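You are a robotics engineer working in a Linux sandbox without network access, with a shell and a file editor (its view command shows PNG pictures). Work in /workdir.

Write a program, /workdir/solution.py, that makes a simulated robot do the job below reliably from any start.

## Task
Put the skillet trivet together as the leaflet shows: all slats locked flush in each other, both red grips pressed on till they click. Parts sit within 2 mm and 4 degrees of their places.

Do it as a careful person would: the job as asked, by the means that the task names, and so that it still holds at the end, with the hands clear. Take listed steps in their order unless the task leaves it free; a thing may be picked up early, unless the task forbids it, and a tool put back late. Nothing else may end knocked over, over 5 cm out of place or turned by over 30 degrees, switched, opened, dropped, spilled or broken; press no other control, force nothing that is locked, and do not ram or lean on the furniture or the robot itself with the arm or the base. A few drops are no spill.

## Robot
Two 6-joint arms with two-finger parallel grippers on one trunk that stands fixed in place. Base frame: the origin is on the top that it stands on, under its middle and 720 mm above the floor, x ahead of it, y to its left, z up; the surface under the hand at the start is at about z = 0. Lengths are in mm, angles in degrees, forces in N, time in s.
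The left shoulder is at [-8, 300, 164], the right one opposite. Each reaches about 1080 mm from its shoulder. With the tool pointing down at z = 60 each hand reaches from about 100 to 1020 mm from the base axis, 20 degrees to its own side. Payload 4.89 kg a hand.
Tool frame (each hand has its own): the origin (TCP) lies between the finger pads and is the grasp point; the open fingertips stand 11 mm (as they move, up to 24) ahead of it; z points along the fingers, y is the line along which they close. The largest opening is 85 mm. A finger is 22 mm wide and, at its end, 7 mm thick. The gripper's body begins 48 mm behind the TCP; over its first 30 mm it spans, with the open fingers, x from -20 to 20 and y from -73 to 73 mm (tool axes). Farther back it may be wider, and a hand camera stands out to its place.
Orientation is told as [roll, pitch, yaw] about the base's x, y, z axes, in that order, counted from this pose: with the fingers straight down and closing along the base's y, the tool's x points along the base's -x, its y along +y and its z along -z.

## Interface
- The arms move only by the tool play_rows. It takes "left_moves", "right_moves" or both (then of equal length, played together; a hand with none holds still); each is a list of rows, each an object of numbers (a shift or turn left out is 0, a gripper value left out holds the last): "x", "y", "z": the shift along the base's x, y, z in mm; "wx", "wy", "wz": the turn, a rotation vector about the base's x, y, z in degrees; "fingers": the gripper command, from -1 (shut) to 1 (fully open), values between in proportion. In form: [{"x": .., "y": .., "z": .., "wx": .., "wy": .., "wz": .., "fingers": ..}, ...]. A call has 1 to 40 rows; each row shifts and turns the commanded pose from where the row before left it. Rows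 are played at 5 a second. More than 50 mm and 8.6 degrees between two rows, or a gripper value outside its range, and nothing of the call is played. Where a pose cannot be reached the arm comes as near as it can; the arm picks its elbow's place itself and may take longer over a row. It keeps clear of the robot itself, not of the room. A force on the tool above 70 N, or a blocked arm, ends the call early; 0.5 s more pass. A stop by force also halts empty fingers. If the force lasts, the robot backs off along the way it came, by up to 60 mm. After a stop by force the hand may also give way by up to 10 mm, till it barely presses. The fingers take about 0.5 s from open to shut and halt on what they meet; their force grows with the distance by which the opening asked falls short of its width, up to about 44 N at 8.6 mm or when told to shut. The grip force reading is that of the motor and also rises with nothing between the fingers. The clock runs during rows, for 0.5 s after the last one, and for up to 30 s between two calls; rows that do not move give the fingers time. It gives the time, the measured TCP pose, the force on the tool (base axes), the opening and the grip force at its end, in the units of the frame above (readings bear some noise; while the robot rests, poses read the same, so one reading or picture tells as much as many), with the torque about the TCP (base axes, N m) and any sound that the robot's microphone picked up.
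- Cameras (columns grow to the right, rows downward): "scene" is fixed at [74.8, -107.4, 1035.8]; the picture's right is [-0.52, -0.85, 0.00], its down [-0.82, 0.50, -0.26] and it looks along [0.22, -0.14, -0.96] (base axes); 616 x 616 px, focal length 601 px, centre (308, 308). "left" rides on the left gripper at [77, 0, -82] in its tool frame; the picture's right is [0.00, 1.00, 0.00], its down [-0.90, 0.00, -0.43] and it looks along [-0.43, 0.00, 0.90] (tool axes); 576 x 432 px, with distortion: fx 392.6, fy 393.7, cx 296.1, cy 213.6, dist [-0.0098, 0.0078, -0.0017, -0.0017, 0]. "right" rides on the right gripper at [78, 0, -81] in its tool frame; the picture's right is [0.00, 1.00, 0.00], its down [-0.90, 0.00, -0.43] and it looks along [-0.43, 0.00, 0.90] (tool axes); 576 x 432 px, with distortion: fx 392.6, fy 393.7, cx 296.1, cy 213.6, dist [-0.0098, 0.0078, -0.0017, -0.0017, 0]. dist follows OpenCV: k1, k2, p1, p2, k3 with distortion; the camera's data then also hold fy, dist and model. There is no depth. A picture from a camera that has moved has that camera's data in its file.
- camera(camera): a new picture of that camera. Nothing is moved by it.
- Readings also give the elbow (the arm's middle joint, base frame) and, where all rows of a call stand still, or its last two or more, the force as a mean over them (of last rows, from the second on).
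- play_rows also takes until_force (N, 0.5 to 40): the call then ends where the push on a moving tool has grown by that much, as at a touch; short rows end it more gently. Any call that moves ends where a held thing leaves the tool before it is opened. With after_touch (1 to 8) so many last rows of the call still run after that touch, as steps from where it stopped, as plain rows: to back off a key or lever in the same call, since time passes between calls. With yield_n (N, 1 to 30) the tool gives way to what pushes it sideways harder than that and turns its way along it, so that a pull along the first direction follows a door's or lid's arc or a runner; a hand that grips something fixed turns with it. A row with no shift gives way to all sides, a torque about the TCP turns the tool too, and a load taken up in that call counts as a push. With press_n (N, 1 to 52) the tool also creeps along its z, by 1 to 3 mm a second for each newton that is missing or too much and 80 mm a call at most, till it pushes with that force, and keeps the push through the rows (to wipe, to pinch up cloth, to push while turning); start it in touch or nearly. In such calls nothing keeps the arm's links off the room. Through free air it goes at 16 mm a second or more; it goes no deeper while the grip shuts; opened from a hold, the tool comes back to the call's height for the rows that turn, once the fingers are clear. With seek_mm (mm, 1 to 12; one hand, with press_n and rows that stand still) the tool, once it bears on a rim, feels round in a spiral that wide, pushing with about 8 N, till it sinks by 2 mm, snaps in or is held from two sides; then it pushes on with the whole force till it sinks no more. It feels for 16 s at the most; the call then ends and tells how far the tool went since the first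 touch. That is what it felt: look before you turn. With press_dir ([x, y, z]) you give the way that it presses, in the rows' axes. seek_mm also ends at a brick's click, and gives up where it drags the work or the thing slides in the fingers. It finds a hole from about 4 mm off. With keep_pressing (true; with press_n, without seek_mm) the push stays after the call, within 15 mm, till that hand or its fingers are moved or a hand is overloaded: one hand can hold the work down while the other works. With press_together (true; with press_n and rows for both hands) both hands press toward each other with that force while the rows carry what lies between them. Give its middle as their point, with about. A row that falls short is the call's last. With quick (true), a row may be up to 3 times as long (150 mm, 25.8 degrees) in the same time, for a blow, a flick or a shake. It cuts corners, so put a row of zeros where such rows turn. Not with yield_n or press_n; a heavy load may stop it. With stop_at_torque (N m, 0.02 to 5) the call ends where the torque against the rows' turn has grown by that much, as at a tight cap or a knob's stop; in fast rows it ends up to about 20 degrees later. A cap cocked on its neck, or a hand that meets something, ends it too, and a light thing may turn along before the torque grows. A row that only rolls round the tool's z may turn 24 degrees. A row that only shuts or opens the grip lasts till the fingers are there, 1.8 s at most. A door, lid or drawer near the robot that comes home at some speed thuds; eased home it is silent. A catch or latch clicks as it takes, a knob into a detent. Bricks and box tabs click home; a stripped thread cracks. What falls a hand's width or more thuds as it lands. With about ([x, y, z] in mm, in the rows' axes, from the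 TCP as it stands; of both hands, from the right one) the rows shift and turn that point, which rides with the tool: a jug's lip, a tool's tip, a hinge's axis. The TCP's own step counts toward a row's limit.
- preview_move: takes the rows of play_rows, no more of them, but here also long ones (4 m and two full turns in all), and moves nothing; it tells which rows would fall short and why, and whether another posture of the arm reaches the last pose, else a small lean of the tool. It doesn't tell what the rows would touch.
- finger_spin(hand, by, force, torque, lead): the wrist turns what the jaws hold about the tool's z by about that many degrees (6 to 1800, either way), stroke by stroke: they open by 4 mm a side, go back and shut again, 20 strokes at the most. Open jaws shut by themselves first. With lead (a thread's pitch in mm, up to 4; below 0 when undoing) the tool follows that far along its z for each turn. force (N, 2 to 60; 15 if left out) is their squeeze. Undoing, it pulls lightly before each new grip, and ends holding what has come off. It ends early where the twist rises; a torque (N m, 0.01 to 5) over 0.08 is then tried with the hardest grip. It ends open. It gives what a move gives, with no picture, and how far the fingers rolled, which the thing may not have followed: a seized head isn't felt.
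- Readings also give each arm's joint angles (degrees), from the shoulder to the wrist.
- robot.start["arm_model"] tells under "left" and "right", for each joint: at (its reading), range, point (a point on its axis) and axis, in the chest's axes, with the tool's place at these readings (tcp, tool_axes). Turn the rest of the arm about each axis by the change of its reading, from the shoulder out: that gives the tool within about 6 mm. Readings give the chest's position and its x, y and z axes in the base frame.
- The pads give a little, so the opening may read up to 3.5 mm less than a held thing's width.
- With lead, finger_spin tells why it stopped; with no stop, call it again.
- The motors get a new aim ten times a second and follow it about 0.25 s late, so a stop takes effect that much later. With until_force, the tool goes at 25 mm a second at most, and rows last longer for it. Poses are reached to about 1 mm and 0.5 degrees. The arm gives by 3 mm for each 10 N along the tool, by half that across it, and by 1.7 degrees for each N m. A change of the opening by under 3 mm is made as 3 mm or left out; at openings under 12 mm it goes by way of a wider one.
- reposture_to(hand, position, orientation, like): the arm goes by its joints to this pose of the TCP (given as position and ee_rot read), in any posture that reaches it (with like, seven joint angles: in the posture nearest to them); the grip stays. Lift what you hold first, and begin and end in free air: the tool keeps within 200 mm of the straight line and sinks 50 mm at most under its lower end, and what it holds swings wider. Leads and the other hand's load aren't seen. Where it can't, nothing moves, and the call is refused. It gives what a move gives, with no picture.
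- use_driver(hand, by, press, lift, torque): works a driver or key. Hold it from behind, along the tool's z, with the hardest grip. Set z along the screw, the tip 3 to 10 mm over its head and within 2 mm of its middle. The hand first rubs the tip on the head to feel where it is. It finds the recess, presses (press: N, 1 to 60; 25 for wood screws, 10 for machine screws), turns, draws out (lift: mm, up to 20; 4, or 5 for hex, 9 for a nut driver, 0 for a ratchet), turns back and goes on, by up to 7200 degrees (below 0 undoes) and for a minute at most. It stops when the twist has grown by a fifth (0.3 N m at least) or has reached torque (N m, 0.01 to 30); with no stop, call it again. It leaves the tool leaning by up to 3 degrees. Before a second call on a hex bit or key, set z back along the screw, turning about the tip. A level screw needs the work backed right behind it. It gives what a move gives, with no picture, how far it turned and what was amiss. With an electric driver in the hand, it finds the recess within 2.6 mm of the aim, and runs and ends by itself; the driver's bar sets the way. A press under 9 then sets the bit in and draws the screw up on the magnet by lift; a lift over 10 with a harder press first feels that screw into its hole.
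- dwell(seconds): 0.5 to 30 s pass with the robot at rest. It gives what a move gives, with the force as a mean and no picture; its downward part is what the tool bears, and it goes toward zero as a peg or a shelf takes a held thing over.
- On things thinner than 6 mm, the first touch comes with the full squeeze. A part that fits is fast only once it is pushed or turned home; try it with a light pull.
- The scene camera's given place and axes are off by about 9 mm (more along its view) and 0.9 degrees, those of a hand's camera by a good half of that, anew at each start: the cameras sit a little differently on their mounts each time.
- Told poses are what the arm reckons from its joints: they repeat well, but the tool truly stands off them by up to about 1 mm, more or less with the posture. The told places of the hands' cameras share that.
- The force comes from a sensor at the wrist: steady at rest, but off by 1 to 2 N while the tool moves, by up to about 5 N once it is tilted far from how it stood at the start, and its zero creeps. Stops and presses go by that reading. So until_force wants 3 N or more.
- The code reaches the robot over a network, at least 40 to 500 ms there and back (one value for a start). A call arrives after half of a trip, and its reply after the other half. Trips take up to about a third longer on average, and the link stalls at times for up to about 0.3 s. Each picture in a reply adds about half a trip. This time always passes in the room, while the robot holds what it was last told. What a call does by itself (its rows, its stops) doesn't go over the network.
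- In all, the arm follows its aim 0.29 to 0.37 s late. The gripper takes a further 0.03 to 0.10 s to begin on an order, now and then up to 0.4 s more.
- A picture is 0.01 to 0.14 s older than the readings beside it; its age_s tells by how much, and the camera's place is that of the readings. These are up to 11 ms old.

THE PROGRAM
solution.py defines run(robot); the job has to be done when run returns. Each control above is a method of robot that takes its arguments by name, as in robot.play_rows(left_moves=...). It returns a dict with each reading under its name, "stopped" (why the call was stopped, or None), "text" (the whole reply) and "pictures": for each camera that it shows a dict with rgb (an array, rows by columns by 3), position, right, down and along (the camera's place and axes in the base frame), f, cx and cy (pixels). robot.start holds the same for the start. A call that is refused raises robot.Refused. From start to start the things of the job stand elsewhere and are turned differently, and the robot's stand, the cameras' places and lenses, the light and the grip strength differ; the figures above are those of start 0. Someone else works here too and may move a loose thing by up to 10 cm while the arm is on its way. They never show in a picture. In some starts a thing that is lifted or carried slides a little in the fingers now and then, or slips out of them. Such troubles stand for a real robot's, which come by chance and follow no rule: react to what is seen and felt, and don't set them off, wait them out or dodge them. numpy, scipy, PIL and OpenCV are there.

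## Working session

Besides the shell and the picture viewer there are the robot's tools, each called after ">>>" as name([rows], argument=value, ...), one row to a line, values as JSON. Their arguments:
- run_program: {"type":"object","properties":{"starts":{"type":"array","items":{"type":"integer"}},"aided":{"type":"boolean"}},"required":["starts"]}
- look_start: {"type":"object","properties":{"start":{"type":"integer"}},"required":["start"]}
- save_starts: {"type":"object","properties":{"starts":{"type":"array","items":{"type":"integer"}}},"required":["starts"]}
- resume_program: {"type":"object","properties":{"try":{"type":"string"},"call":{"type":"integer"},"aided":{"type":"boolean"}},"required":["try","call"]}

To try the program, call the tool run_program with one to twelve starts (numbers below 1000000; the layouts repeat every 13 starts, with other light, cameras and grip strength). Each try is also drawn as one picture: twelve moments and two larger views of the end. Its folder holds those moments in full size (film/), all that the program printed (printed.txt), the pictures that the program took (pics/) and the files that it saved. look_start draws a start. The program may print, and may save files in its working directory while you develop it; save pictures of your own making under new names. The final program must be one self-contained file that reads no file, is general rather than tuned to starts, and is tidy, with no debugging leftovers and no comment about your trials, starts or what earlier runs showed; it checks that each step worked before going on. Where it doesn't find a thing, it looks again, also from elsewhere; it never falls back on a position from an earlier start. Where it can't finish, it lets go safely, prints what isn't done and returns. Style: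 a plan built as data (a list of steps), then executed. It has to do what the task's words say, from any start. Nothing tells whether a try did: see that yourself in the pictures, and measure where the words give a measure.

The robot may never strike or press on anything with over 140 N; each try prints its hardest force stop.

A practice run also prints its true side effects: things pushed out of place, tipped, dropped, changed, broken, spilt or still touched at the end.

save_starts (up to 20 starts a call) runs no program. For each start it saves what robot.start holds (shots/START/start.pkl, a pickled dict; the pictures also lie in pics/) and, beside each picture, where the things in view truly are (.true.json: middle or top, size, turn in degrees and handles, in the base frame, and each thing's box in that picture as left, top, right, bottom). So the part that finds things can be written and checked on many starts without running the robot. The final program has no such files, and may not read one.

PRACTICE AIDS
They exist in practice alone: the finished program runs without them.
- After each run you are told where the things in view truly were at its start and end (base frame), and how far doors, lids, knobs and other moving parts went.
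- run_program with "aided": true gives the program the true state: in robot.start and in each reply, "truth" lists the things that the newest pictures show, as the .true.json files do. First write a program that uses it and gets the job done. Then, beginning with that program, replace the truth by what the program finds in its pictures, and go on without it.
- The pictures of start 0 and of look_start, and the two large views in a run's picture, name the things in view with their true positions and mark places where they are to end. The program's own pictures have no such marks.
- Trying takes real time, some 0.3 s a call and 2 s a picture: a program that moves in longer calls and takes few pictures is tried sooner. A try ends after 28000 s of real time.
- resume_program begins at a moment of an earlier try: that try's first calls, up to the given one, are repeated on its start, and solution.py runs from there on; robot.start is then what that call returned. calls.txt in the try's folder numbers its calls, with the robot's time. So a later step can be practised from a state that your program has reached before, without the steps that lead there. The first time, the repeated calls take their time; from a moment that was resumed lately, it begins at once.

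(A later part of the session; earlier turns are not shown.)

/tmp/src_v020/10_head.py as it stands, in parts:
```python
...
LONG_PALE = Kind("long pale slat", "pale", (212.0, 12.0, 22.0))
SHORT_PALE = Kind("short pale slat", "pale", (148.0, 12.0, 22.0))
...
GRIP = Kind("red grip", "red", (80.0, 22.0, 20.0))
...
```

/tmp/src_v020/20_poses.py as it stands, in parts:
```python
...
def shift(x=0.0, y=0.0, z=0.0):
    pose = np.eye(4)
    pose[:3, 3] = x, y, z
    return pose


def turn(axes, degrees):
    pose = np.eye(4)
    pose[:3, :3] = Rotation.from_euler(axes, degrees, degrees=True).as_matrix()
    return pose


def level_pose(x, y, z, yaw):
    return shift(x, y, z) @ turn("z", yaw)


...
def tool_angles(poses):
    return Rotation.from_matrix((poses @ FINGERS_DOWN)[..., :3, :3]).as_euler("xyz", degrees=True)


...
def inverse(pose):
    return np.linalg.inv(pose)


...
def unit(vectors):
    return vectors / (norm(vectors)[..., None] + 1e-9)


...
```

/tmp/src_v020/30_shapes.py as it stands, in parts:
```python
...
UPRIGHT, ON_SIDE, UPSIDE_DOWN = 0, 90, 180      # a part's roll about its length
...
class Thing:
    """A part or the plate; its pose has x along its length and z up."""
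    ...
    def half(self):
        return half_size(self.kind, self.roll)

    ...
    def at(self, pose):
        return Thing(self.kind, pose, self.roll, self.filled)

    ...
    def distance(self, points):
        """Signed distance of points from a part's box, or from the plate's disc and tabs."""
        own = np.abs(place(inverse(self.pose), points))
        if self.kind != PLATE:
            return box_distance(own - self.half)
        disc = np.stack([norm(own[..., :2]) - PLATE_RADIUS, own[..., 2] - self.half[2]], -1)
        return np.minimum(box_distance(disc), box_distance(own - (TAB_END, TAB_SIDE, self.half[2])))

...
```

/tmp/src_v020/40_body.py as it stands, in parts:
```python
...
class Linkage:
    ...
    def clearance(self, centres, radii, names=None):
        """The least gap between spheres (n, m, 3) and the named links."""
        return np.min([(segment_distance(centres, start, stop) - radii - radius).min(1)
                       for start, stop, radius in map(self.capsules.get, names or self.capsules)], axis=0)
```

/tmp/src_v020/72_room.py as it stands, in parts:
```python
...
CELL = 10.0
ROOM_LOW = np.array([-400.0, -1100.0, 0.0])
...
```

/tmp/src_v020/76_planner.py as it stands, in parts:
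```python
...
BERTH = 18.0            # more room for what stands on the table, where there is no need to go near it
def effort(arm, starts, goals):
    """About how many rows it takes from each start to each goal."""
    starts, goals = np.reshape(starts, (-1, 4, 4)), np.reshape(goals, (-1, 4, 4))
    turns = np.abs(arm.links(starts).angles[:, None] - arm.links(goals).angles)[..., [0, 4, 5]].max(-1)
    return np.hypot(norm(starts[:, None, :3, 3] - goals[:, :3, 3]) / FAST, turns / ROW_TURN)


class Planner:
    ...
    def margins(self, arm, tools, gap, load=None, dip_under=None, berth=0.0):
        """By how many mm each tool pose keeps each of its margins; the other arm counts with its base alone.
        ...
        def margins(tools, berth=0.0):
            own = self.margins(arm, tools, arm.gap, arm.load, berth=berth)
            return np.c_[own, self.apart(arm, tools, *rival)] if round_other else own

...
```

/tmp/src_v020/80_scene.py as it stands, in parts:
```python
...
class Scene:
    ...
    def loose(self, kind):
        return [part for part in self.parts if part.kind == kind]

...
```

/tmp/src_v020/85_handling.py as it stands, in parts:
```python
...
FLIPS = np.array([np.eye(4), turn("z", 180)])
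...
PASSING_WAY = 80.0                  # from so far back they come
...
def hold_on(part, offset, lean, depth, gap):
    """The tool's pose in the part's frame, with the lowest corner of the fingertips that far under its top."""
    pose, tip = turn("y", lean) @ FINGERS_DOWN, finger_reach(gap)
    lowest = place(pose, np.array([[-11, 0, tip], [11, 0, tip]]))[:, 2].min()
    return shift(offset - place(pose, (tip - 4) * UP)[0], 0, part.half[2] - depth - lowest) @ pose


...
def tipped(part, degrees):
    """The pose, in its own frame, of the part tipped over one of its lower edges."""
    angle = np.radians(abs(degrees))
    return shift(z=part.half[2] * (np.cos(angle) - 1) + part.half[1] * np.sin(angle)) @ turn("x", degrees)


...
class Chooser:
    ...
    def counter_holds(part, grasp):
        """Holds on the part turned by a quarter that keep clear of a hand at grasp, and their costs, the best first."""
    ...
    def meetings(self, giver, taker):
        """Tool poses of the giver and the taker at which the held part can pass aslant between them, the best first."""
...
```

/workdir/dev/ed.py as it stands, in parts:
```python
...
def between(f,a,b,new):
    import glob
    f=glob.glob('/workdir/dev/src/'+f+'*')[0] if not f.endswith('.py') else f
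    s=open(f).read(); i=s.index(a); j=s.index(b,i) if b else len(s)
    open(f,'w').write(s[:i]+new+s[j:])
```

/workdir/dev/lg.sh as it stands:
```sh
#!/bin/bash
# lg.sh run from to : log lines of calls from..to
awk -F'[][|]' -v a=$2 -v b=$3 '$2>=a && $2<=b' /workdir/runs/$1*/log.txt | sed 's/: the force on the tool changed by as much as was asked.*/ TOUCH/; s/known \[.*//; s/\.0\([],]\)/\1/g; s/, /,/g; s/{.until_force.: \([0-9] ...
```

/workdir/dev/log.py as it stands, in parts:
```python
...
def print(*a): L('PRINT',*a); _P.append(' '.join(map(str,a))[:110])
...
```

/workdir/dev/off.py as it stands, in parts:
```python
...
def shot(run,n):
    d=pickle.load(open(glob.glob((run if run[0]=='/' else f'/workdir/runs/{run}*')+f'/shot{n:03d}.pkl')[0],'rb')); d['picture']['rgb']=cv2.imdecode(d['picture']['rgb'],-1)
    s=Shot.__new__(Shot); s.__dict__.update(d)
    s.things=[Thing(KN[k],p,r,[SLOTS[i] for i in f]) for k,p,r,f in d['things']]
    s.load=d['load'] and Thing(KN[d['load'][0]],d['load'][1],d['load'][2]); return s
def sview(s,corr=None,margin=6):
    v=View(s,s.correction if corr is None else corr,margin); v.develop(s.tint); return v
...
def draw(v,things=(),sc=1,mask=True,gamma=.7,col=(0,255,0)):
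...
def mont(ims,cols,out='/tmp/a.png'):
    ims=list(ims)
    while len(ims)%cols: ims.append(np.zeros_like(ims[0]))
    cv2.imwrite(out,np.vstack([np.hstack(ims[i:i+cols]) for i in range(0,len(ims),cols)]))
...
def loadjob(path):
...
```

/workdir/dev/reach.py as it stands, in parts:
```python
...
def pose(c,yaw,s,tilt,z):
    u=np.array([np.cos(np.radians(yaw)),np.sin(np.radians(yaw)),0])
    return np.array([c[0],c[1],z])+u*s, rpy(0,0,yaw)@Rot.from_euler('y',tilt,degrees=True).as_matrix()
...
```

```bash
cd /workdir && ls runs/020_start32 | grep -v "^shot" | head -30; cat dev/log.py; cat > /tmp/t.py <<'E'
exec(open('/workdir/dev/off.py').read())
run='020_start32'
ims=[]
for n in (64,65,68,71):
    s=shot(run,n); v=sview(s); ims.append(draw(v,s.things))
    print(n,[(t['name'],t['centre'],t.get('size'),t['yaw']) for t in s.truth or [] if 'leaf' in t['name']])
mont(ims,2)
E
OMP_NUM_THREADS=1 python3 /tmp/t.py
```

```text
calls.txt
end.pkl
film
film.png
log.txt
pics
printed.txt
solution.py
survey.pkl
# ---- dev logging (not part of the final program)
import sys,pickle,time,os
np.set_printoptions(precision=2,suppress=True,linewidth=200)
_L=open('log.txt','w',buffering=1); _t0=time.time(); _S={'n':0,'calls':0,'clock':0,'truth':None,'shots':[]}
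import builtins
_print=builtins.print
def L(*a): _print(f"[{_S['calls']}|{_S['clock']:.0f}]",*a,file=_L)
def sidx(k): return SLOTS.index(replace(k,y=0) if k.kind.colour=='dark' else k)
def st(T): return np.r_[T[:3,3],tool_angles(T)].round(1).tolist()
def nm(t): return ''.join(w[0] for w in t.kind.name.split())+('' if t.roll==0 else f'/{t.roll}')+f"({t.middle[0]:.1f},{t.middle[1]:.1f},{t.middle[2]:.1f})@{heading(t.pose):.1f}"
class Spy:
    def __init__(s,r): s.r=r; s.start=r.start; s.Refused=r.Refused
    def __getattr__(s,name):
        def f(**kw):
            rep=_S['hook'](s.r,name,kw) if _S.get('hook') else getattr(s.r,name)(**kw); _S['calls']+=1
            if rep.get('clock'): _S['clock']=rep['clock']
            if rep.get('truth'): _S['truth']=rep['truth']
            if name=='preview_move':
                if 'fall short' in rep['text']: L('PREVIEW',rep['text'][:200])
            elif name!='camera':
                h='left' if 'left_moves' in kw else 'right'; rows=kw.get(h+'_moves',[])
                ex=[l for l in rep['text'].split('\n') if l.startswith('heard')]
                L(' ',h[0],len(rows),{k:v for k,v in kw.items() if not k.endswith('moves')} or '',rep[h+'_position'],rep[h+'_ee_rot'],'F',rep[h+'_ft_force'],'gap',rep[h+'_finger_gap'],(rep['stopped'] or '')[:110],ex or '')
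            return rep
        return f
def wrap(cls,name,after):
    f=getattr(cls,name)
    def g(*a,**k):
        t=time.process_time(); r=f(*a,**k); after(r,time.process_time()-t,*a,**k); return r
    setattr(cls,name,g)
def terr(t):
    best=None
    for q in _S['truth'] or []:
        n={'trivet plate':'plate','trivet grip':'red grip'}.get(q['name'],q['name'])
        if n==t.kind.name:
            e=np.r_[t.middle[:2]-q['centre'][:2],wrapped(heading(t.pose)-q['yaw']-(90 if t.kind==GRIP else 0),180)]
            if best is None or norm(e[:2])<norm(best[:2]): best=e
    return '' if best is None else f'err{best.round(1).tolist()}'
def _shot(r,dt,s,arm,tool=None):
    if tool is None:
        r.n=_S['n']; _S['n']+=1; L('SHOT',r.n,arm.hand,st(r.tool))
        d=dict(vars(r)); d['picture']=dict(r.picture); d['picture']['rgb']=cv2.imencode('.png',np.asarray(r.picture['rgb']))[1]
        d.update(correction=s.tracker.correction(arm.hand),tint=s.tints[arm.hand],truth=_S['truth'],things=[(t.kind.name,t.pose,t.roll,[SLOTS.index(k) for k in t.filled]) for t in s.things],load=arm.load and (arm.load.kind.name,arm.load.pose,arm.load.roll))
        pickle.dump(d,open(f'shot{r.n:03d}.pkl','wb'))
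wrap(Scene,'shoot',_shot)
wrap(Scene,'watch_plate',lambda r,dt,s,v,*a:L('   plate',r and f'{r.in_view:.2f} {r.support:.2f} {nm(s.plate)} {terr(s.plate)}','known' if s.plate_known else 'UNKNOWN',s.tracker.correction(v.hand),s.tracker.mount_spread(v.hand).max().round(2)))
wrap(Scene,'watch_parts',lambda r,dt,s,v,*a:L('   parts',len(r),'of',len(s.parts),'hints',len(s.hints),f'{dt:.1f}s'))
wrap(Scene,'add',lambda r,dt,s,p,*a:L('   +',nm(p),terr(p)))
wrap(Scene,'miss',lambda r,dt,s,p:L('   miss',nm(p),'lost',len(s.lost)))
wrap(Chooser,'plate_shift',lambda r,dt,s,*a:L('PLATE_SHIFT',r,f'{dt:.1f}s'))
wrap(Scene,'lose',lambda r,dt,s,p:L('   -',nm(p),'lost',len(s.lost)))
wrap(Planner,'route',lambda r,dt,s,arm,goal,round_other:(r is None or len(r)>2 or dt>.5) and L('  route',arm.hand,st(goal),None if r is None else len(r),round_other,f'{dt:.1f}s'))
wrap(Planner,'park',lambda r,dt,s,arm,*a:L('  park',arm.hand,r,f'{dt:.1f}s'))
_P=[]
def print(*a): L('PRINT',*a); _P.append(' '.join(map(str,a))[:110])
wrap(Handler,'pick',lambda r,dt,s,ways:L('NO PICK',len(ways)) if r is None else L('PICKED',r.arm.hand,nm(r.part),f'cost {r.cost:.1f}','grasp',st(r.grasp),'open',r.opening))
wrap(Job,'aim',lambda r,dt,s,arm,slot:L('AIM',sidx(slot),st(r),'now',st(arm.tool)))
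wrap(Job,'press',lambda r,dt,s,slot:L('PRESS',r and r.hand,s.readings['snapped']))
def _seated(r,dt,s,view,slot):
    part=Thing(slot.kind,s.seen(view,s.plate)@slot_pose(slot)); f=fit(view,part,(1.5,1.0,0.4,0.3,0.3,0.7))
    L('CHECK',SLOTS.index(slot),bool(r),f'{f.in_view:.2f} {f.support:.2f} ends {f.ends_found},{f.ends_missing}',pose_twist(inverse(part.pose)@f.thing.pose))
wrap(Scene,'shows_seated',_seated)
for _n in 'set_down hand_over turn_over rescue clear_away looks_free recover'.split():
    wrap(Handler,_n,lambda r,dt,s,*a,_n=_n,**k:L(_n.upper(),r if isinstance(r,(bool,np.bool_)) else '',f'{dt:.1f}s'))
_locate=locate
def locate(views,lost,*a):
    t=time.process_time(); r=_locate(views,lost,*a); L('LOCATE',len(views),nm(lost),'->',r and (nm(r),round(np.degrees(np.arcsin(r.pose[2,0])),1),terr(r)),f'{time.process_time()-t:.1f}s'); return r
wrap(Chooser,'staging',lambda r,dt,s,p,t:L('STAGING',nm(p),[(w.arm.hand,round(w.cost),nm(w.target)) for w in r[:2]],f'{dt:.1f}s'))
_run=run
_attempt=attempt
def attempt(job,step,refused):
    L('STEP',step.name); _S['step']=step.name; ok=_attempt(job,step,refused)
    return ok
wrap(Job,'__init__',lambda r,dt,s,robot:_S.update(job=s))
def dump(name):
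    j=_S['job']; room=j.scene.room; rd={k:v for k,v in j.arms[0].readings.items()}
    pickle.dump(dict(height=room.height,outline=room.outline,things=[(t.kind.name,t.pose,t.roll,[SLOTS.index(k) for k in t.filled]) for t in j.scene.things],readings=rd,mounts=[a.mount for a in j.arms],state=j.scene.tracker.state[:12]),open(name,'wb'))
wrap(Survey,'find_parts',lambda r,dt,s:(dump('survey.pkl'),L('SURVEY done',len(s.scene.parts))))
def run(robot):
    try: _run(Spy(robot))
    finally: dump('end.pkl'); _print(len(_P)-1,'troubles;',_P[-2:],_S['n'],'shots; real',round(time.time()-_t0),'cpu',round(time.process_time()))
64 [('leaflet', [613.0, -248.0, 133.0], [420.0, 193.0, 265.0], -90.0)]
65 [('leaflet', [613.0, -248.0, 133.0], [420.0, 193.0, 265.0], -90.0)]
68 [('leaflet', [613.0, -248.0, 133.0], [420.0, 193.0, 265.0], -90.0)]
71 [('leaflet', [613.0, -248.0, 133.0], [420.0, 193.0, 265.0], -90.0)]
```

View /tmp/a.png

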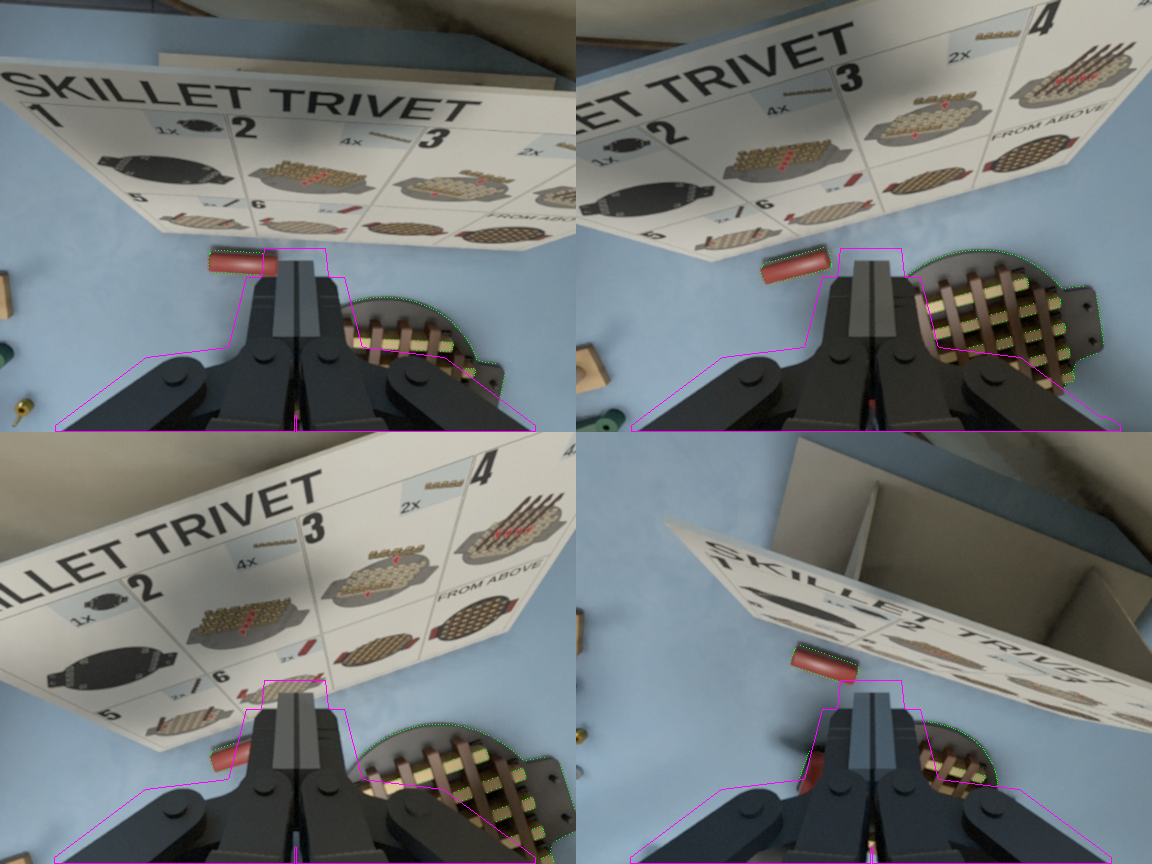

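```bash
cd /workdir && cat dev/carve_test.py dev/carve.sh; cat > /tmp/t.py <<'E'
exec(open('/workdir/dev/off.py').read())
for f in ('survey','end'):
    j=loadjob(f'/workdir/runs/020_start32/{f}.pkl'); room=j.scene.room
    i0=int((440-ROOM_LOW[0])/CELL); j0=int((-200-ROOM_LOW[1])/CELL)
    print(f); print('x\\y',np.arange(-200,-50,10))
    for i in range(i0,i0+20): print(int(ROOM_LOW[0]+i*CELL),room.height[i,j0:j0+15].astype(int))
part=j.scene.loose(GRIP)[0]
arm=j.arms[0]
holds,tips,costs=j.chooser.holds(arm,part,False)
grasps=(FLIPS[:,None]@holds).reshape(-1,4,4); T=np.tile([tipped(part,d) for d in tips],(2,1,1)); tools=part.pose@T@grasps
M=j.planner.margins(arm,tools,36,dip_under=20)
k=np.argsort(-M.min(1))[:5]
for q in k: print(tool_angles(tools[q]).round(),tools[q][:3,3].round(),M[q].round())
E
OMP_NUM_THREADS=1 python3 /tmp/t.py
```

```text
exec(open('/workdir/dev/off.py').read())
import re,os
def prep(r):
    run=f'019_start{r}'; cache=f'/tmp/carve{r}.pkl'
    if os.path.exists(cache): return pickle.load(open(cache,'rb'))
    log=open(f'/workdir/runs/{run}/log.txt').read(); n=len(re.findall('SHOT',log[:log.index('SURVEY done')]))
    j=loadjob(f'/workdir/runs/{run}/survey.pkl'); S=pickle.load(open(f'/workdir/runs/{run}/survey.pkl','rb'))
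    j.scene.tracker.state[:12]=S['state']; j.scene.tracker.covariance[:12,:12]*=0.01
    for t in j.scene.things: j.scene.tracker.put(t,(1,1,.5))
    out=[];T={}
    N=len(glob.glob(f'/workdir/runs/{run}/shot*.pkl'))
    for k in range(N):
        s=shot(run,k)
        if k<n+10:
            for t in s.truth or []:
                if t['name'] in('leaflet','pillar','spindle'): T.setdefault((t['name'],round(t['centre'][1]/50)),t)
        if k>=n: 
            if s.tool[2,3]<250 or r==16: continue
            j.scene.parts=[t for t in s.things if t.kind!=PLATE]
            for t in s.things:
                if t.kind==PLATE: j.plate.pose=t.pose; j.plate.filled[:]=t.filled; j.scene.tracker.put(j.plate,(1,1,.5))
                else: j.scene.tracker.put(t,(1,1,.5))
        if k>=n and len(out)>60: break
        j.scene.tints[s.hand]=s.tint
        v=j.scene.develop(s); th=[(t.kind.name,t.pose,t.roll) for t,res in j.scene.watch(v).items() if res.support>.85]
        out.append((k,k<n,j.scene.tracker.correction(s.hand),th))
    pickle.dump((out,list(T.values())),open(cache,'wb')); return out,list(T.values())
def surf(t):
    if t['name']=='leaflet':
        L=level_pose(*t['centre'][:2],0,t['yaw']+90); u,w=np.meshgrid(np.linspace(0,1,31),np.linspace(-210,210,43))
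        return place(L,np.c_[-96.5+133.5*u.ravel(),w.ravel(),265*u.ravel()])
    top=t['centre'][2]+t['size'][2]/2
    return np.array([[*t['centre'][:2],z] for z in np.linspace(45,top,10)])
def replay(r,later=False,show=False):
    out,T=prep(r); j=loadjob(f'/workdir/runs/019_start{r}/survey.pkl'); outline=j.scene.room.outline
    room=Room(j.arms); room.widen(outline); j.scene.room=j.planner.room=j.survey.room=room
    for k,first,corr,th in out:
        if first or later:
            v=sview(shot(f'019_start{r}',k),corr,5); room.carve(v,[Thing(KN[a],b,c) for a,b,c in th])
    res=[]
    for t in T:
        if t['centre'][1]>500: continue
        p=surf(t); p=p[p[:,2]>45]; d=room.headroom(p[:,None],np.zeros(1)); d=d[0] if d.ndim>1 else d
        res.append(f"{t['name'][:4]} {d.max():.0f}"+(f"@{(p[d.argmax()]-(*t['centre'][:2],0)).round().astype(int).tolist()}" if t['name']=='leaflet' else ''))
    return j,T,res
if __name__=='__main__':
    ims=[]
    for r in map(int,sys.argv[1].split()):
        j,T,res=replay(r,len(sys.argv)>2)
        n=[len(j.chooser.takes(p,True)) for p in j.scene.parts]; a=[j.chooser.access(j.plate.seated(s)) for s in SLOTS]
        print(r,res,'takes',sorted(n)[:4],sum(n),'access',sorted(a)[:3],sum(a),flush=True)
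        room=j.scene.room
        ims.append(heightmap(getattr(room,'solid',room.height),room.outline,[Thing(Kind('l','pale',tuple(l['size'])),level_pose(*l['centre'],l['yaw'])) for l in T]+j.scene.things)[40:300,150:560])
    pickle.dump(ims,open(f'/tmp/ims{sys.argv[1].split()[0]}.pkl','wb'))
export OMP_NUM_THREADS=1
(python3 /workdir/dev/carve_test.py "13 14 15 16 17 18" $1 > /tmp/c1.out 2>&1 & python3 /workdir/dev/carve_test.py "19 20 21 22 23 25" $1 > /tmp/c2.out 2>&1; wait); cat /tmp/c1.out /tmp/c2.out
python3 -c "
exec(open('/workdir/dev/off.py').read())
mont(pickle.load(open('/tmp/ims13.pkl','rb'))+pickle.load(open('/tmp/ims19.pkl','rb')),4)"
survey
x\y [-200 -190 -180 -170 -160 -150 -140 -130 -120 -110 -100  -90  -80  -70  -60]
440 [0 0 0 0 0 0 0 0 0 0 0 0 0 0 0]
450 [0 0 0 0 0 0 0 0 0 0 0 0 0 0 0]
460 [0 0 0 0 0 0 0 0 0 0 0 0 0 0 0]
470 [0 0 0 0 0 0 0 0 0 0 0 0 0 0 0]
480 [0 0 0 0 0 0 0 0 0 0 0 0 0 0 0]
490 [0 0 0 0 0 0 0 0 0 0 0 0 0 0 0]
500 [0 0 0 0 0 0 0 0 0 0 0 0 0 0 0]
510 [  0   0   0 110 110 110 110 100  80  60  10   0   0   0   0]
520 [ 50  60 140 140 140 140 120 100  80  60  50  50  40  40  40]
530 [180 180 180 180 160 140 120 100  90  90  90  90  90  80  60]
540 [210 210 210 180 160 150 130 140 140 130 120 110 100  90  80]
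550 [250 220 210 190 180 180 180 170 160 150 140 130 120 110 270]
560 [250 230 230 230 220 210 200 190 180 170 270 270 270 270 270]
570 [270 270 260 250 240 230 270 270 270 270 270 270 270 270 270]
580 [270 270 270 270 270 270 270 270 270 270 270 270 270 270 270]
590 [270 270 270 270 270 270 270 270 270 270 270 270 270 270 270]
600 [270 270 270 270 270 270 270 270 270 270 270 270 270 270 270]
610 [270 270 270 270 270 270 270 270 270 270 270 270 270 270 270]
620 [270 270 270 270 270 270 270 270 270 270 270 270 270 270 270]
630 [270 270 270 270 270 270 270 270 270 270 270 270 270 270 270]
end
x\y [-200 -190 -180 -170 -160 -150 -140 -130 -120 -110 -100  -90  -80  -70  -60]
440 [0 0 0 0 0 0 0 0 0 0 0 0 0 0 0]
450 [0 0 0 0 0 0 0 0 0 0 0 0 0 0 0]
460 [0 0 0 0 0 0 0 0 0 0 0 0 0 0 0]
470 [0 0 0 0 0 0 0 0 0 0 0 0 0 0 0]
480 [0 0 0 0 0 0 0 0 0 0 0 0 0 0 0]
490 [0 0 0 0 0 0 0 0 0 0 0 0 0 0 0]
500 [0 0 0 0 0 0 0 0 0 0 0 0 0 0 0]
510 [ 0  0  0 20 70 70 70 70 70 60 10  0  0  0  0]
520 [30 30 30 30 60 80 90 80 80 60 40 30 20 30 30]
530 [ 40  40  50  50  70  80 100 100  80  70  60  50  40  50  40]
540 [ 60  60  60  70  70  90 110 110 100 100  80  70  60  60  60]
550 [ 80  80  80  80  90 100 120 130 120 110  90  90  80  80  80]
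560 [100 100 100 100 100 110 130 150 150 130 110 110 100 100 100]
570 [120 120 120 120 120 130 140 160 160 160 130 130 120 120 120]
580 [140 140 140 140 140 140 150 160 180 160 150 150 140 140 140]
590 [160 160 160 160 160 160 160 180 190 180 170 170 160 160 160]
600 [180 180 180 180 180 180 180 180 200 190 190 190 180 180 180]
610 [200 200 200 200 200 200 200 200 200 210 210 210 200 200 190]
620 [220 220 220 220 220 220 220 220 220 230 230 230 220 220 210]
630 [240 240 240 240 240 240 230 230 240 240 250 250 240 230 230]
[ 29.  38. -72.] [ 477. -172.   35.] [ 32.  -2. 345.  25. 575. 271. 289. 286. 208.  -5.  74. 221. 108.]
[-29. -38. 108.] [ 477. -172.   35.] [  6.  -3. 382. 111. 594. 271. 289. 286. 208.  -5.  74. 221. 108.]
[-25. -28. 101.] [ 477. -169.   36.] [ 15.   2. 400. 118. 588. 280. 284. 291. 220.  -5.  80. 227. 114.]
[ 25.  28. -79.] [ 477. -169.   36.] [ 36.   2. 379.  26. 551. 280. 284. 291. 220.  -5.  80. 227. 114.]
[ 33.  47. -65.] [ 478. -174.   33.] [ 20.  -6. 309.  24. 594. 267. 296. 286. 206.  -5.  53. 216. 105.]
```

```bash
cd /workdir && for s in 14 35 36; do echo "== $s"; W=150 dev/lg.sh 020_start$s 0 9999 | grep "STEP seat\|PRINT\|LOCATE\|RESCUE\|HAND_OVER\|CLEAR_AWAY\|PLATE_SHIFT\|TURN_OVER" | cut -c1-150 | awk '/STEP/{s=$0; next} {if(s){print s; s=""} print}'; done
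```

```text
== 14
[164|280] STEP seat part 4,a long pale slat
[173|296] PRINT seat part 4,a long pale slat: the long pale slat isn't where it lay
[248|410] STEP seat part 5,a short pale slat
[258|426] PRINT seat part 5,a short pale slat: the short pale slat slipped out of the left hand
[327|534] STEP seat part 6,a short pale slat
[340|553] PRINT seat part 6,a short pale slat: the hands can't meet
[378|612] PRINT seat part 6,a short pale slat: the hands can't meet
[419|672] PRINT seat part 6,a short pale slat: the hands can't meet
[461|728] PRINT seat part 6,a short pale slat: the short pale slat slipped out of the left hand
[515|815] HAND_OVER  4.5s
[522|828] TURN_OVER True 6.2s
[584|927] STEP seat part 8,a long dark slat
[597|947] PRINT seat part 8,a long dark slat: the long dark slat slipped out of the right hand
[762|1207] STEP seat part 12,a short dark slat
[775|1228] PRINT seat part 12,a short dark slat: the short dark slat slipped out of the right hand
[805|1269] LOCATE 4 sds(322.5,-440.2,56.8)@-30.9 -> ('sds/90(326.4,-475.3,13.8)@-51.0',np.float64(-2.5),'err[1.4,-2.3,-1]') 0.4s
[815|1285] LOCATE 6 sds/90(326.4,-475.3,13.8)@-51.0 -> ('sds/90(326.9,-473.8,19.7)@-51.6',np.float64(-3.1),'err[1.9,-0.8,-1.6]') 0.3s
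[829|1310] RESCUE  0.9s
[868|1369] STEP seat part 13,a red grip
[880|1385] PRINT seat part 13,a red grip: the red grip slipped out of the left hand
[922|1444] STEP seat part 14,a red grip
[952|1490] PRINT The trivet is put together.
== 35
[138|271] STEP seat part 2,a long pale slat
[152|293] PRINT seat part 2,a long pale slat: the long pale slat slipped out of the left hand
[188|360] LOCATE 4 lps(168.9,-128.9,65.2)@-64.5 -> ('lps/90(150.3,-166.1,28.4)@-53.8',np.float64(-7.8),'err[0.3,-3.1,-0.8]') 0.4s
[201|393] LOCATE 6 lps/90(150.3,-166.1,28.4)@-53.8 -> ('lps/90(149.9,-164.6,28.3)@-53.2',np.float64(-1.7),'err[-0.1,-1.6,-0.2]') 0.3s
[218|436] PRINT seat part 2,a long pale slat: the long pale slat slipped out of the left hand
[254|502] LOCATE 4 lps/90(149.5,-164.4,59.4)@-53.3 -> ('lps/90(126,-179.1,26.8)@-45.3',np.float64(-11.7),'err[3,-0.1,-0.3]') 0.5s
[260|514] LOCATE 6 lps/90(126,-179.1,26.8)@-45.3 -> ('lps/90(125.7,-179.2,25.7)@-45.2',np.float64(-9.6),'err[2.7,-0.2,-0.2]') 0.3s
[277|549] RESCUE  1.7s
[363|697] STEP seat part 4,a long pale slat
[371|711] PRINT seat part 4,a long pale slat: the hands can't meet
[406|763] PRINT seat part 4,a long pale slat: the hands can't meet
[411|775] PRINT seat part 4,a long pale slat: the long pale slat slipped out of the left hand
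[436|812] PRINT seat part 4,a long pale slat: the long pale slat slipped out of the left hand
[485|890] HAND_OVER  1.7s
[492|904] TURN_OVER True 2.6s
[509|933] PRINT seat part 4,a long pale slat: the hands can't meet
[549|997] PRINT seat part 4,a long pale slat: the fingers didn't get hold of the long pale slat
[600|1089] HAND_OVER  3.9s
[607|1102] TURN_OVER True 4.7s
[937|1668] STEP seat part 14,a red grip
[981|1747] PRINT The trivet is put together.
== 36
[479|729] STEP seat part 10,a long dark slat
[602|924] PRINT seat part 10,a long dark slat: no long dark slat is to be seen
[635|976] LOCATE 4 lds(344,-60.9,19.0)@178.2 -> None 0.3s
[827|1296] STEP seat part 14,a red grip
[878|1363] PRINT The trivet is put together.
```

```bash
cd /workdir && W=170 dev/lg.sh 020_start14 327 345 | grep -v "parts "; echo ...; W=170 dev/lg.sh 020_start14 368 380 | grep -v "parts "; echo ...;  W=170 dev/lg.sh 020_start14 490 522 | grep -v "parts "
```

```text
[327|534] SHOT 51 left [239.6,-305.9,230.3,-0.1,12,-58.3]
[327|534]    plate 0.79 0.96 p(303,-297,4.0)@-89.1 err[1,-0,-0.1] 
[327|534] CHECK 4 True 1.00 0.88 ends 2,0 [-0.16 -0.24 -0.06  0.    0.02 -0.02]
[327|534] STEP seat part 6,a short pale slat
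[327|534] NO PICK 0
[328|537]   l 3  [239.8,-305.9,230] [-0.1,12,-58.4] F [0.3,0.7,-0.8] gap 36.0  
[330|539]   r 4  [473.9,-72.3,380.4] [0.2,-0.1,93.8] F [0.9,0.1,-0.7] gap 26.0  
[330|539]   park right True 0.4s
[332|542]   l 9  [87,-82.6,74.8] [0.3,0.2,-96.6] F [1,0.3,-0.7] gap 36.0  
[334|542] SHOT 52 left [87,-82.6,74.8,0.3,0.2,-96.6]
[334|542]    plate None 
[335|544]   l 2  [87.2,-82.6,74.8] [-0.4,0,-96.5] F [0.9,-0.1,-1] gap 36.0  
[336|545]   l 2  [87,-82.7,74.7] [0,0.2,-96.5] F [0.9,0.1,-1.3] gap 36.0  
[336|545]    - sps/90(93.9,-23.3,6.0)@83.5 lost 1
[337|548]   l 10 uf8 [87.2,-82.8,28.9] [0,0.2,-96.5] F [0.6,1.1,-0.9] gap 36.0  
[338|550]   l 3  [87.1,-82.5,28.9] [0,0.2,-96.5] F [0.7,1.2,0] gap 22.0  
[339|551]   l 3  [87,-82.3,74.6] [0,0.2,-96.5] F [0.2,0.7,-1.6] gap 22.0  
[339|551] PICKED left sps/90(93.9,-23.3,6.0)@83.5 cost 12.9 grasp [-60,0,22.4,0,0,180] open 36
[340|553]   r 3  [474.1,-72.5,380.4] [0.3,-0.1,93.8] F [1.3,-0.2,-0.7] gap 42.0  
[340|553] PRINT seat part 6,a short pale slat: the hands can't meet
[341|555]   l 2  [87.2,-82.3,89.8] [0,0.1,-96.5] F [0.1,0.7,-1.9] gap 22.0  
[343|556]   l 3  [132.7,-77.7,74.5] [0,0.1,-93.3] F [-0.1,0.8,-0.4] gap 22.0  
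[345|556] SHOT 53 left [132.7,-77.7,74.5,0,0.1,-93.3]
[345|556]    plate None 
[345|556] LOOKS_FREE True 0.1s
...
[368|596] SHOT 57 right [270.9,-32.2,338.8,0.2,24.1,34.4]
[368|596]    plate 0.81 0.99 p(303,-296.7,4.0)@-89.2 err[1,0.3,-0.2] 
[368|596]    + sps/90(136.1,-17.9,6.0)@86.6 err[0.1,0.1,-0.4]
[368|596] NO PICK 0
[369|600]   r 3  [270.9,-32.1,339.8] [0.2,24.1,34.9] F [1.6,-0.3,-1.8] gap 36.0  
[371|603]   r 11  [135.3,-38,74.2] [-0.1,-0.1,86.1] F [1.1,0.2,-0.2] gap 36.0  
[373|603] SHOT 58 right [135.3,-38,74.2,-0.1,-0.1,86.1]
[373|603]    plate None 
[374|605]   r 2  [135.5,-38,74.1] [-0.1,0,86.9] F [0.7,0.3,-1] gap 36.0  
[374|605]    - sps/90(136.5,-18,6.0)@86.6 lost 1
[375|608]   r 10 uf8 [135.2,-38.1,28.2] [-0.1,0,86.9] F [2.1,-0.7,-1.1] gap 36.0  
[376|609]   r 3  [135.2,-38.1,28.2] [-0.1,0,86.9] F [1,-0.5,-1.3] gap 22.0  
[377|611]   r 3  [135.1,-38.2,75.1] [-0.1,0,86.9] F [1.4,-0.7,-1.6] gap 22.0  
[377|611] PICKED right sps/90(136.5,-18,6.0)@86.6 cost 5.9 grasp [-20,0,22.4,0,0,0] open 36
[378|612]   l 3  [567.3,235.1,379.8] [0,-0.2,-91.5] F [0.6,0.1,-1.2] gap 42.0  
[378|612] PRINT seat part 6,a short pale slat: the hands can't meet
[379|614]   r 2  [135,-38.1,88.5] [-0.1,0,86.9] F [1.7,1.3,-1] gap 22.0  
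...
[490|767]   l 3  [137.5,-121.8,28] [-0.1,0.1,-90.5] F [0.2,0.5,-0.4] gap 22.0  
[491|769]   l 3  [137.6,-121.7,74.6] [-0.1,0.1,-90.5] F [-0.2,1,-1.2] gap 22.0  
[491|769] PICKED left sps/90(137.6,-81.2,6.0)@89.7 cost 5.5 grasp [-40,0,22.4,0,0,180] open 36
[492|771]   r 3  [519.9,-420.2,380.1] [0.2,0.2,78.3] F [1.1,0.3,-0.8] gap 42.0  
[494|775]   l 13  [159.4,-13.8,95.3] [44.7,-0.2,-140.1] F [-0.3,0.6,-1.8] gap 22.0  
[494|775]   route right [280.7,-23.8,150.1,-45,-0,-140] 3 True 0.0s
[496|781]   r 26  [251.3,-65,160.6] [-31.8,-0.4,-88.7] F [1.9,0.1,-1.3] gap 42.0  
[498|784]   r 10  [280.8,-23.7,149.4] [-45.3,0.2,-139.7] F [1,-0.4,-1.8] gap 42.0  
[500|786]   r 2  [280.5,-23.7,150.4] [-44.6,-0.1,-140.2] F [0.6,-0.1,-2] gap 42.0  
[501|787]   r 2  [280.5,-23.8,150.3] [-45.2,0.2,-140.2] F [0.6,0.6,-2.5] gap 42.0  
[502|788]   r 2  [280.5,-23.7,150.3] [-44.6,-0.1,-140.2] F [0.9,1.1,-2.2] gap 42.0  
[503|790]   r 2  [280.5,-23.8,150.2] [-45.2,0.2,-140.2] F [1.1,0,-1.8] gap 42.0  
[504|795]   r 20 uf8 [244.8,20.5,94.4] [-45.2,0.2,-140.2] F [1.2,-0.2,-0.9] gap 42.0  
[505|796]   r 3  [244.8,20.4,94.3] [-45.2,0.4,-140] F [1.5,-1.1,-0.7] gap 12.0  
[506|798]   l 3  [159.4,-13.5,95.4] [44.7,-0.3,-140.1] F [0,0.7,-1.4] gap 36.0  
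[507|800]   l 7  [123,30,151.9] [44.7,-0.3,-140.1] F [-0.5,1.1,-0.9] gap 36.0  
[507|800]   route left [527.6,150.1,380,0,0,-89.3] None True 0.3s
[507|800]   route left [473.6,73,380,0,0,-99.3] None True 0.3s
[507|800]   route left [599.9,420.1,380,0,0,-59.3] None True 0.2s
[507|800]   route left [139.8,-32.9,620,0,0,-139.3] None True 0.1s
[507|800]   park left False 1.0s
[507|800]   route left [527.6,150.1,380,0,0,-89.3] None True 0.3s
[507|800]   route left [473.6,73,380,0,0,-99.3] None True 0.4s
[507|800]   route left [599.9,420.1,380,0,0,-59.3] None True 0.1s
[507|800]   route left [139.8,-32.9,620,0,0,-139.3] None True 0.1s
[507|800]   park left False 1.0s
[509|806]   r 13  [303.9,-129.4,380.2] [0.1,0,-97.7] F [1.1,0.3,-1.7] gap 12.0  
[509|806]   park right True 0.1s
[509|806]   route left [527.6,150.1,380,0,0,-89.3] None True 0.9s
[509|806]   route left [473.6,73,380,0,0,-99.3] 4 True 0.6s
[511|809]   l 3  [159,-14.6,95.6] [45.1,0,-140] F [0.3,1.1,-0.3] gap 36.0  
[513|812]   l 9  [455.8,88.5,162.4] [0.1,0,-140.3] F [0.2,0.6,-0.7] gap 36.0  
[515|815]   l 7  [472.6,72.3,380.3] [0,-0.1,-99.3] F [0.5,0.9,-1.6] gap 36.0  
[515|815]   park left True 1.6s
[515|815] HAND_OVER  4.5s
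[517|820]   r 21  [263.6,-51.9,75.8] [0,0.3,61.3] F [1.3,0.3,-0.6] gap 12.0  
[519|820] SHOT 76 right [263.6,-51.9,75.8,0,0.3,61.3]
[519|820]    plate None 
[519|820] LOOKS_FREE True 0.2s
[520|825]   r 18 uf12 [263.8,-51.7,31.9] [0,0.4,61.3] F [1.6,0.2,0.1] gap 12.0 stopped in row 18 (right hand) TOUCH
[520|825]    miss sps(286.3,-10.6,11.9)@-119.3 lost 1
[521|827]   r 3  [263.8,-51.7,31.9] [0,0.4,61.3] F [1.3,0,-1.2] gap 26.4  
[522|828]   r 3  [264.2,-51.9,72] [0,0.3,61.3] F [1.3,0.5,-0.6] gap 26.4  
[522|828] SET_DOWN  0.4s
[522|828] TURN_OVER True 6.2s
```

```bash
cd /workdir && cat > dev/meet_test.py <<'E'
exec(open('/workdir/dev/off.py').read())
for r in sys.argv[1].split():
    j=loadjob(f'/workdir/runs/020_start{r}/survey.pkl'); ch=j.chooser
    for kind in (SHORT_PALE,LONG_PALE,GRIP):
        out=[]
        for gi in (0,1):
          giver,taker=j.arms[gi],j.arms[1-gi]
          part=Thing(kind,np.eye(4),ON_SIDE)
          for off in np.linspace(14-part.half[0],part.half[0]-14,7)[[0,2,4,6]]:
            for fl in FLIPS[:1]:
                g=fl@hold_on(part,off,0,2*part.half[2]-4.5,2*part.half[1])
                giver.load=part.at(inverse(g)); taker.load=None
                giver.readings[giver.hand+'_finger_gap']=2*part.half[1]; giver.readings[taker.hand+'_finger_gap']=2*part.half[2]+30
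                t=time.time(); n=len(list(islice(ch.meetings(giver,taker),30))); out.append((n if len(ch.counter_holds(part,g)[1]) else '-'))
          giver.load=None
        print(r,kind.name,out,flush=True)
E
(OMP_NUM_THREADS=1 python3 dev/meet_test.py "14 28" > /tmp/m1 & OMP_NUM_THREADS=1 python3 dev/meet_test.py "35 30" > /tmp/m2; wait); cat /tmp/m1 /tmp/m2
```

```text
14 short pale slat [0, 0, 0, 0, 0, 0, 0, 0]
14 long pale slat [0, 0, 0, 0, 0, 0, 0, 0]
14 red grip [0, 0, 0, 0, 0, 0, 0, 0]
28 short pale slat [2, 3, 15, 10, 4, 2, 4, 4]
28 long pale slat [0, 1, 10, 11, 3, 1, 9, 0]
28 red grip [3, 4, 12, 9, 7, 4, 8, 7]
35 short pale slat [0, 0, 0, 0, 0, 0, 0, 0]
35 long pale slat [0, 0, 0, 0, 0, 0, 0, 0]
35 red grip [0, 0, 0, 0, 0, 0, 0, 0]
30 short pale slat [0, 1, 4, 5, 0, 0, 4, 0]
30 long pale slat [0, 1, 3, 2, 0, 0, 2, 0]
30 red grip [0, 2, 4, 6, 0, 0, 0, 1]
```

```bash
cd /workdir && cat > /tmp/e.py <<'E'
exec(open('/workdir/dev/ed.py').read())
between('85','''        places = np.array([level_pose(x, y, 80, yaw)''','''        for _, giving, taking in sorted(choices''','''        places = np.array([level_pose(*stance) for stance in product(
            range(200, 651, 75), range(-375, 376, 75), (80, 150), range(0, 360, 20))])

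        def tightness(arm, tools):
            margin, wide = (self.planner.clearance(arm, tools, arm.gap, arm.load, berth=berth)
                            for berth in (BERTH, 3 * BERTH))
            return np.where(margin > 0, 0.5 * np.maximum(12 - wide, 0), np.inf)

        givings = places @ turn("x", -45) @ grasp
        towards_giver = (places @ turn("x", -45))[:, :3, 2] @ unit(giver.shoulder - taker.shoulder)
        costs = (tightness(giver, givings) + 0.2 * effort(giver, giver.tool, givings)[0] + 0.3 * places[:, 2, 3]
                 + 15 * (self.scene.plate.distance(places[:, :3, 3] * (1, 1, 0)) < 80)
                 + 30 * np.maximum(0.3 - towards_giver, 0))
        places, givings, costs = (values[np.isfinite(costs)] for values in (places, givings, costs))
        choices = []
        for hold, hold_cost in zip(holds[:4] if len(places) else [], hold_costs):
            takings = places @ turn("x", 45) @ hold
            total = hold_cost + costs + np.maximum(*(tightness(taker, takings @ shift(z=-back)) for back in (0, PASSING_WAY)))
            choices += [(total[k], givings[k], takings[k]) for k in np.flatnonzero(np.isfinite(total))]
''')
E
cat dev/ed.py; python3 /tmp/e.py; sed -n '/def meetings/,$p' dev/src/85_handling.py
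sed -i 's/t=time.time(); n=len(list(islice(ch.meetings(giver,taker),30))); out.append((n if len(ch.counter_holds(part,g)\[1\]) else .-.))/t=time.time(); ms=list(islice(ch.meetings(giver,taker),30)); out.append((len(ms),ms and (ms[0][0]@giver.load.pose)[:3,3].round().astype(int).tolist()))/; s/print(r,kind.name,out,flush=True)/print(r,kind.name[:5],str(out).replace(" ",""),round(time.time()-t,1),flush=True)/' dev/meet_test.py
(OMP_NUM_THREADS=1 python3 dev/meet_test.py "14 28" > /tmp/m1 & OMP_NUM_THREADS=1 python3 dev/meet_test.py "35 30" > /tmp/m2; wait); cat /tmp/m1 /tmp/m2
```

```text
def sub(f,*pairs):
    import glob
    f=glob.glob('/workdir/dev/src/'+f+'*')[0] if not f.endswith('.py') else f
    s=open(f).read()
    for a,b in zip(pairs[::2],pairs[1::2]):
        assert a in s,(f,a)
        s=s.replace(a,b)
    open(f,'w').write(s)
def between(f,a,b,new):
    import glob
    f=glob.glob('/workdir/dev/src/'+f+'*')[0] if not f.endswith('.py') else f
    s=open(f).read(); i=s.index(a); j=s.index(b,i) if b else len(s)
    open(f,'w').write(s[:i]+new+s[j:])
    def meetings(self, giver, taker):
        """Tool poses of the giver and the taker at which the held part can pass aslant between them, the best first."""
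        grasp = inverse(giver.load.pose)
        holds, hold_costs = self.counter_holds(giver.load, grasp)
        places = np.array([level_pose(*stance) for stance in product(
            range(200, 651, 75), range(-375, 376, 75), (80, 150), range(0, 360, 20))])

        def tightness(arm, tools):
            margin, wide = (self.planner.clearance(arm, tools, arm.gap, arm.load, berth=berth)
                            for berth in (BERTH, 3 * BERTH))
            return np.where(margin > 0, 0.5 * np.maximum(12 - wide, 0), np.inf)

        givings = places @ turn("x", -45) @ grasp
        towards_giver = (places @ turn("x", -45))[:, :3, 2] @ unit(giver.shoulder - taker.shoulder)
        costs = (tightness(giver, givings) + 0.2 * effort(giver, giver.tool, givings)[0] + 0.3 * places[:, 2, 3]
                 + 15 * (self.scene.plate.distance(places[:, :3, 3] * (1, 1, 0)) < 80)
                 + 30 * np.maximum(0.3 - towards_giver, 0))
        places, givings, costs = (values[np.isfinite(costs)] for values in (places, givings, costs))
        choices = []
        for hold, hold_cost in zip(holds[:4] if len(places) else [], hold_costs):
            takings = places @ turn("x", 45) @ hold
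            total = hold_cost + costs + np.maximum(*(tightness(taker, takings @ shift(z=-back)) for back in (0, PASSING_WAY)))
            choices += [(total[k], givings[k], takings[k]) for k in np.flatnonzero(np.isfinite(total))]
        for _, giving, taking in sorted(choices, key=lambda choice: choice[0]):
            rival = giver.spheres(giving[None], MOVING_LINKS)
            drawn_back = giver.links(giving @ shift(z=-PASSING_WAY))
            if (self.planner.apart(taker, (taking @ shift(z=-PASSING_WAY))[None], *rival)[0] > -6
                    and taker.links(taking).clearance(rival[0][None], rival[1])[0] > ARM_MARGIN
                    and taker.links(taking).clearance(*drawn_back.spheres(MOVING_LINKS))[0] > 2 * ARM_MARGIN):
                yield giving, taking
14 short [(27,[350,0,150]),(30,[350,-300,80]),(28,[350,0,150]),(30,[350,-375,80]),(30,[350,0,150]),(30,[350,0,150]),(30,[350,0,150]),(30,[350,-375,150])] 0.8
14 long  [(22,[425,0,80]),(27,[350,-300,80]),(13,[350,-300,80]),(29,[350,-375,80]),(30,[275,-375,80]),(30,[350,-75,80]),(30,[350,0,150]),(21,[350,-375,150])] 0.9
14 red g [(30,[350,0,150]),(30,[425,0,80]),(30,[425,0,150]),(30,[425,0,80]),(30,[425,0,80]),(24,[425,0,150]),(30,[350,0,80]),(30,[350,0,80])] 0.8
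28 short [(30,[425,150,80]),(30,[200,75,80]),(30,[425,150,80]),(30,[425,225,80]),(30,[425,150,80]),(30,[425,150,80]),(30,[275,-150,80]),(30,[425,150,80])] 1.1
28 long  [(30,[275,150,80]),(30,[425,150,80]),(30,[425,150,80]),(30,[350,0,80]),(30,[425,150,80]),(30,[425,150,80]),(30,[275,-150,80]),(30,[425,225,150])] 1.1
28 red g [(30,[275,-75,80]),(30,[275,-75,80]),(30,[425,150,80]),(30,[425,150,80]),(30,[350,-75,80]),(30,[350,-75,80]),(30,[275,-150,80]),(30,[425,150,80])] 1.1
35 short [(5,[275,0,150]),(19,[200,-75,150]),(30,[200,-75,80]),(30,[200,-75,80]),(7,[275,-75,150]),(25,[200,-75,80]),(30,[200,-75,80]),(30,[200,-75,80])] 0.9
35 long  [(6,[350,-75,80]),(15,[200,-75,150]),(22,[200,-75,80]),(30,[200,-75,80]),(8,[275,-375,80]),(13,[200,-75,80]),(25,[200,-75,80]),(25,[200,-75,80])] 0.9
35 red g [(26,[425,0,80]),(26,[425,0,80]),(25,[275,0,80]),(30,[200,-75,80]),(18,[275,-75,80]),(20,[275,-75,80]),(24,[275,0,150]),(14,[200,-75,80])] 1.0
30 short [(30,[275,-75,80]),(30,[350,225,80]),(30,[275,-75,80]),(30,[275,-75,80]),(13,[200,0,80]),(25,[275,-75,80]),(30,[275,-75,80]),(30,[200,0,80])] 0.9
30 long  [(12,[275,-75,80]),(30,[275,0,80]),(30,[275,-75,80]),(30,[275,-75,80]),(11,[200,0,80]),(19,[275,-75,80]),(30,[275,-75,80]),(30,[200,-75,80])] 1.7
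30 red g [(30,[200,-150,80]),(30,[200,-75,80]),(30,[350,75,80]),(30,[200,0,80]),(25,[200,0,80]),(16,[350,-75,80]),(30,[275,-150,80]),(30,[275,-75,80])] 0.9
```

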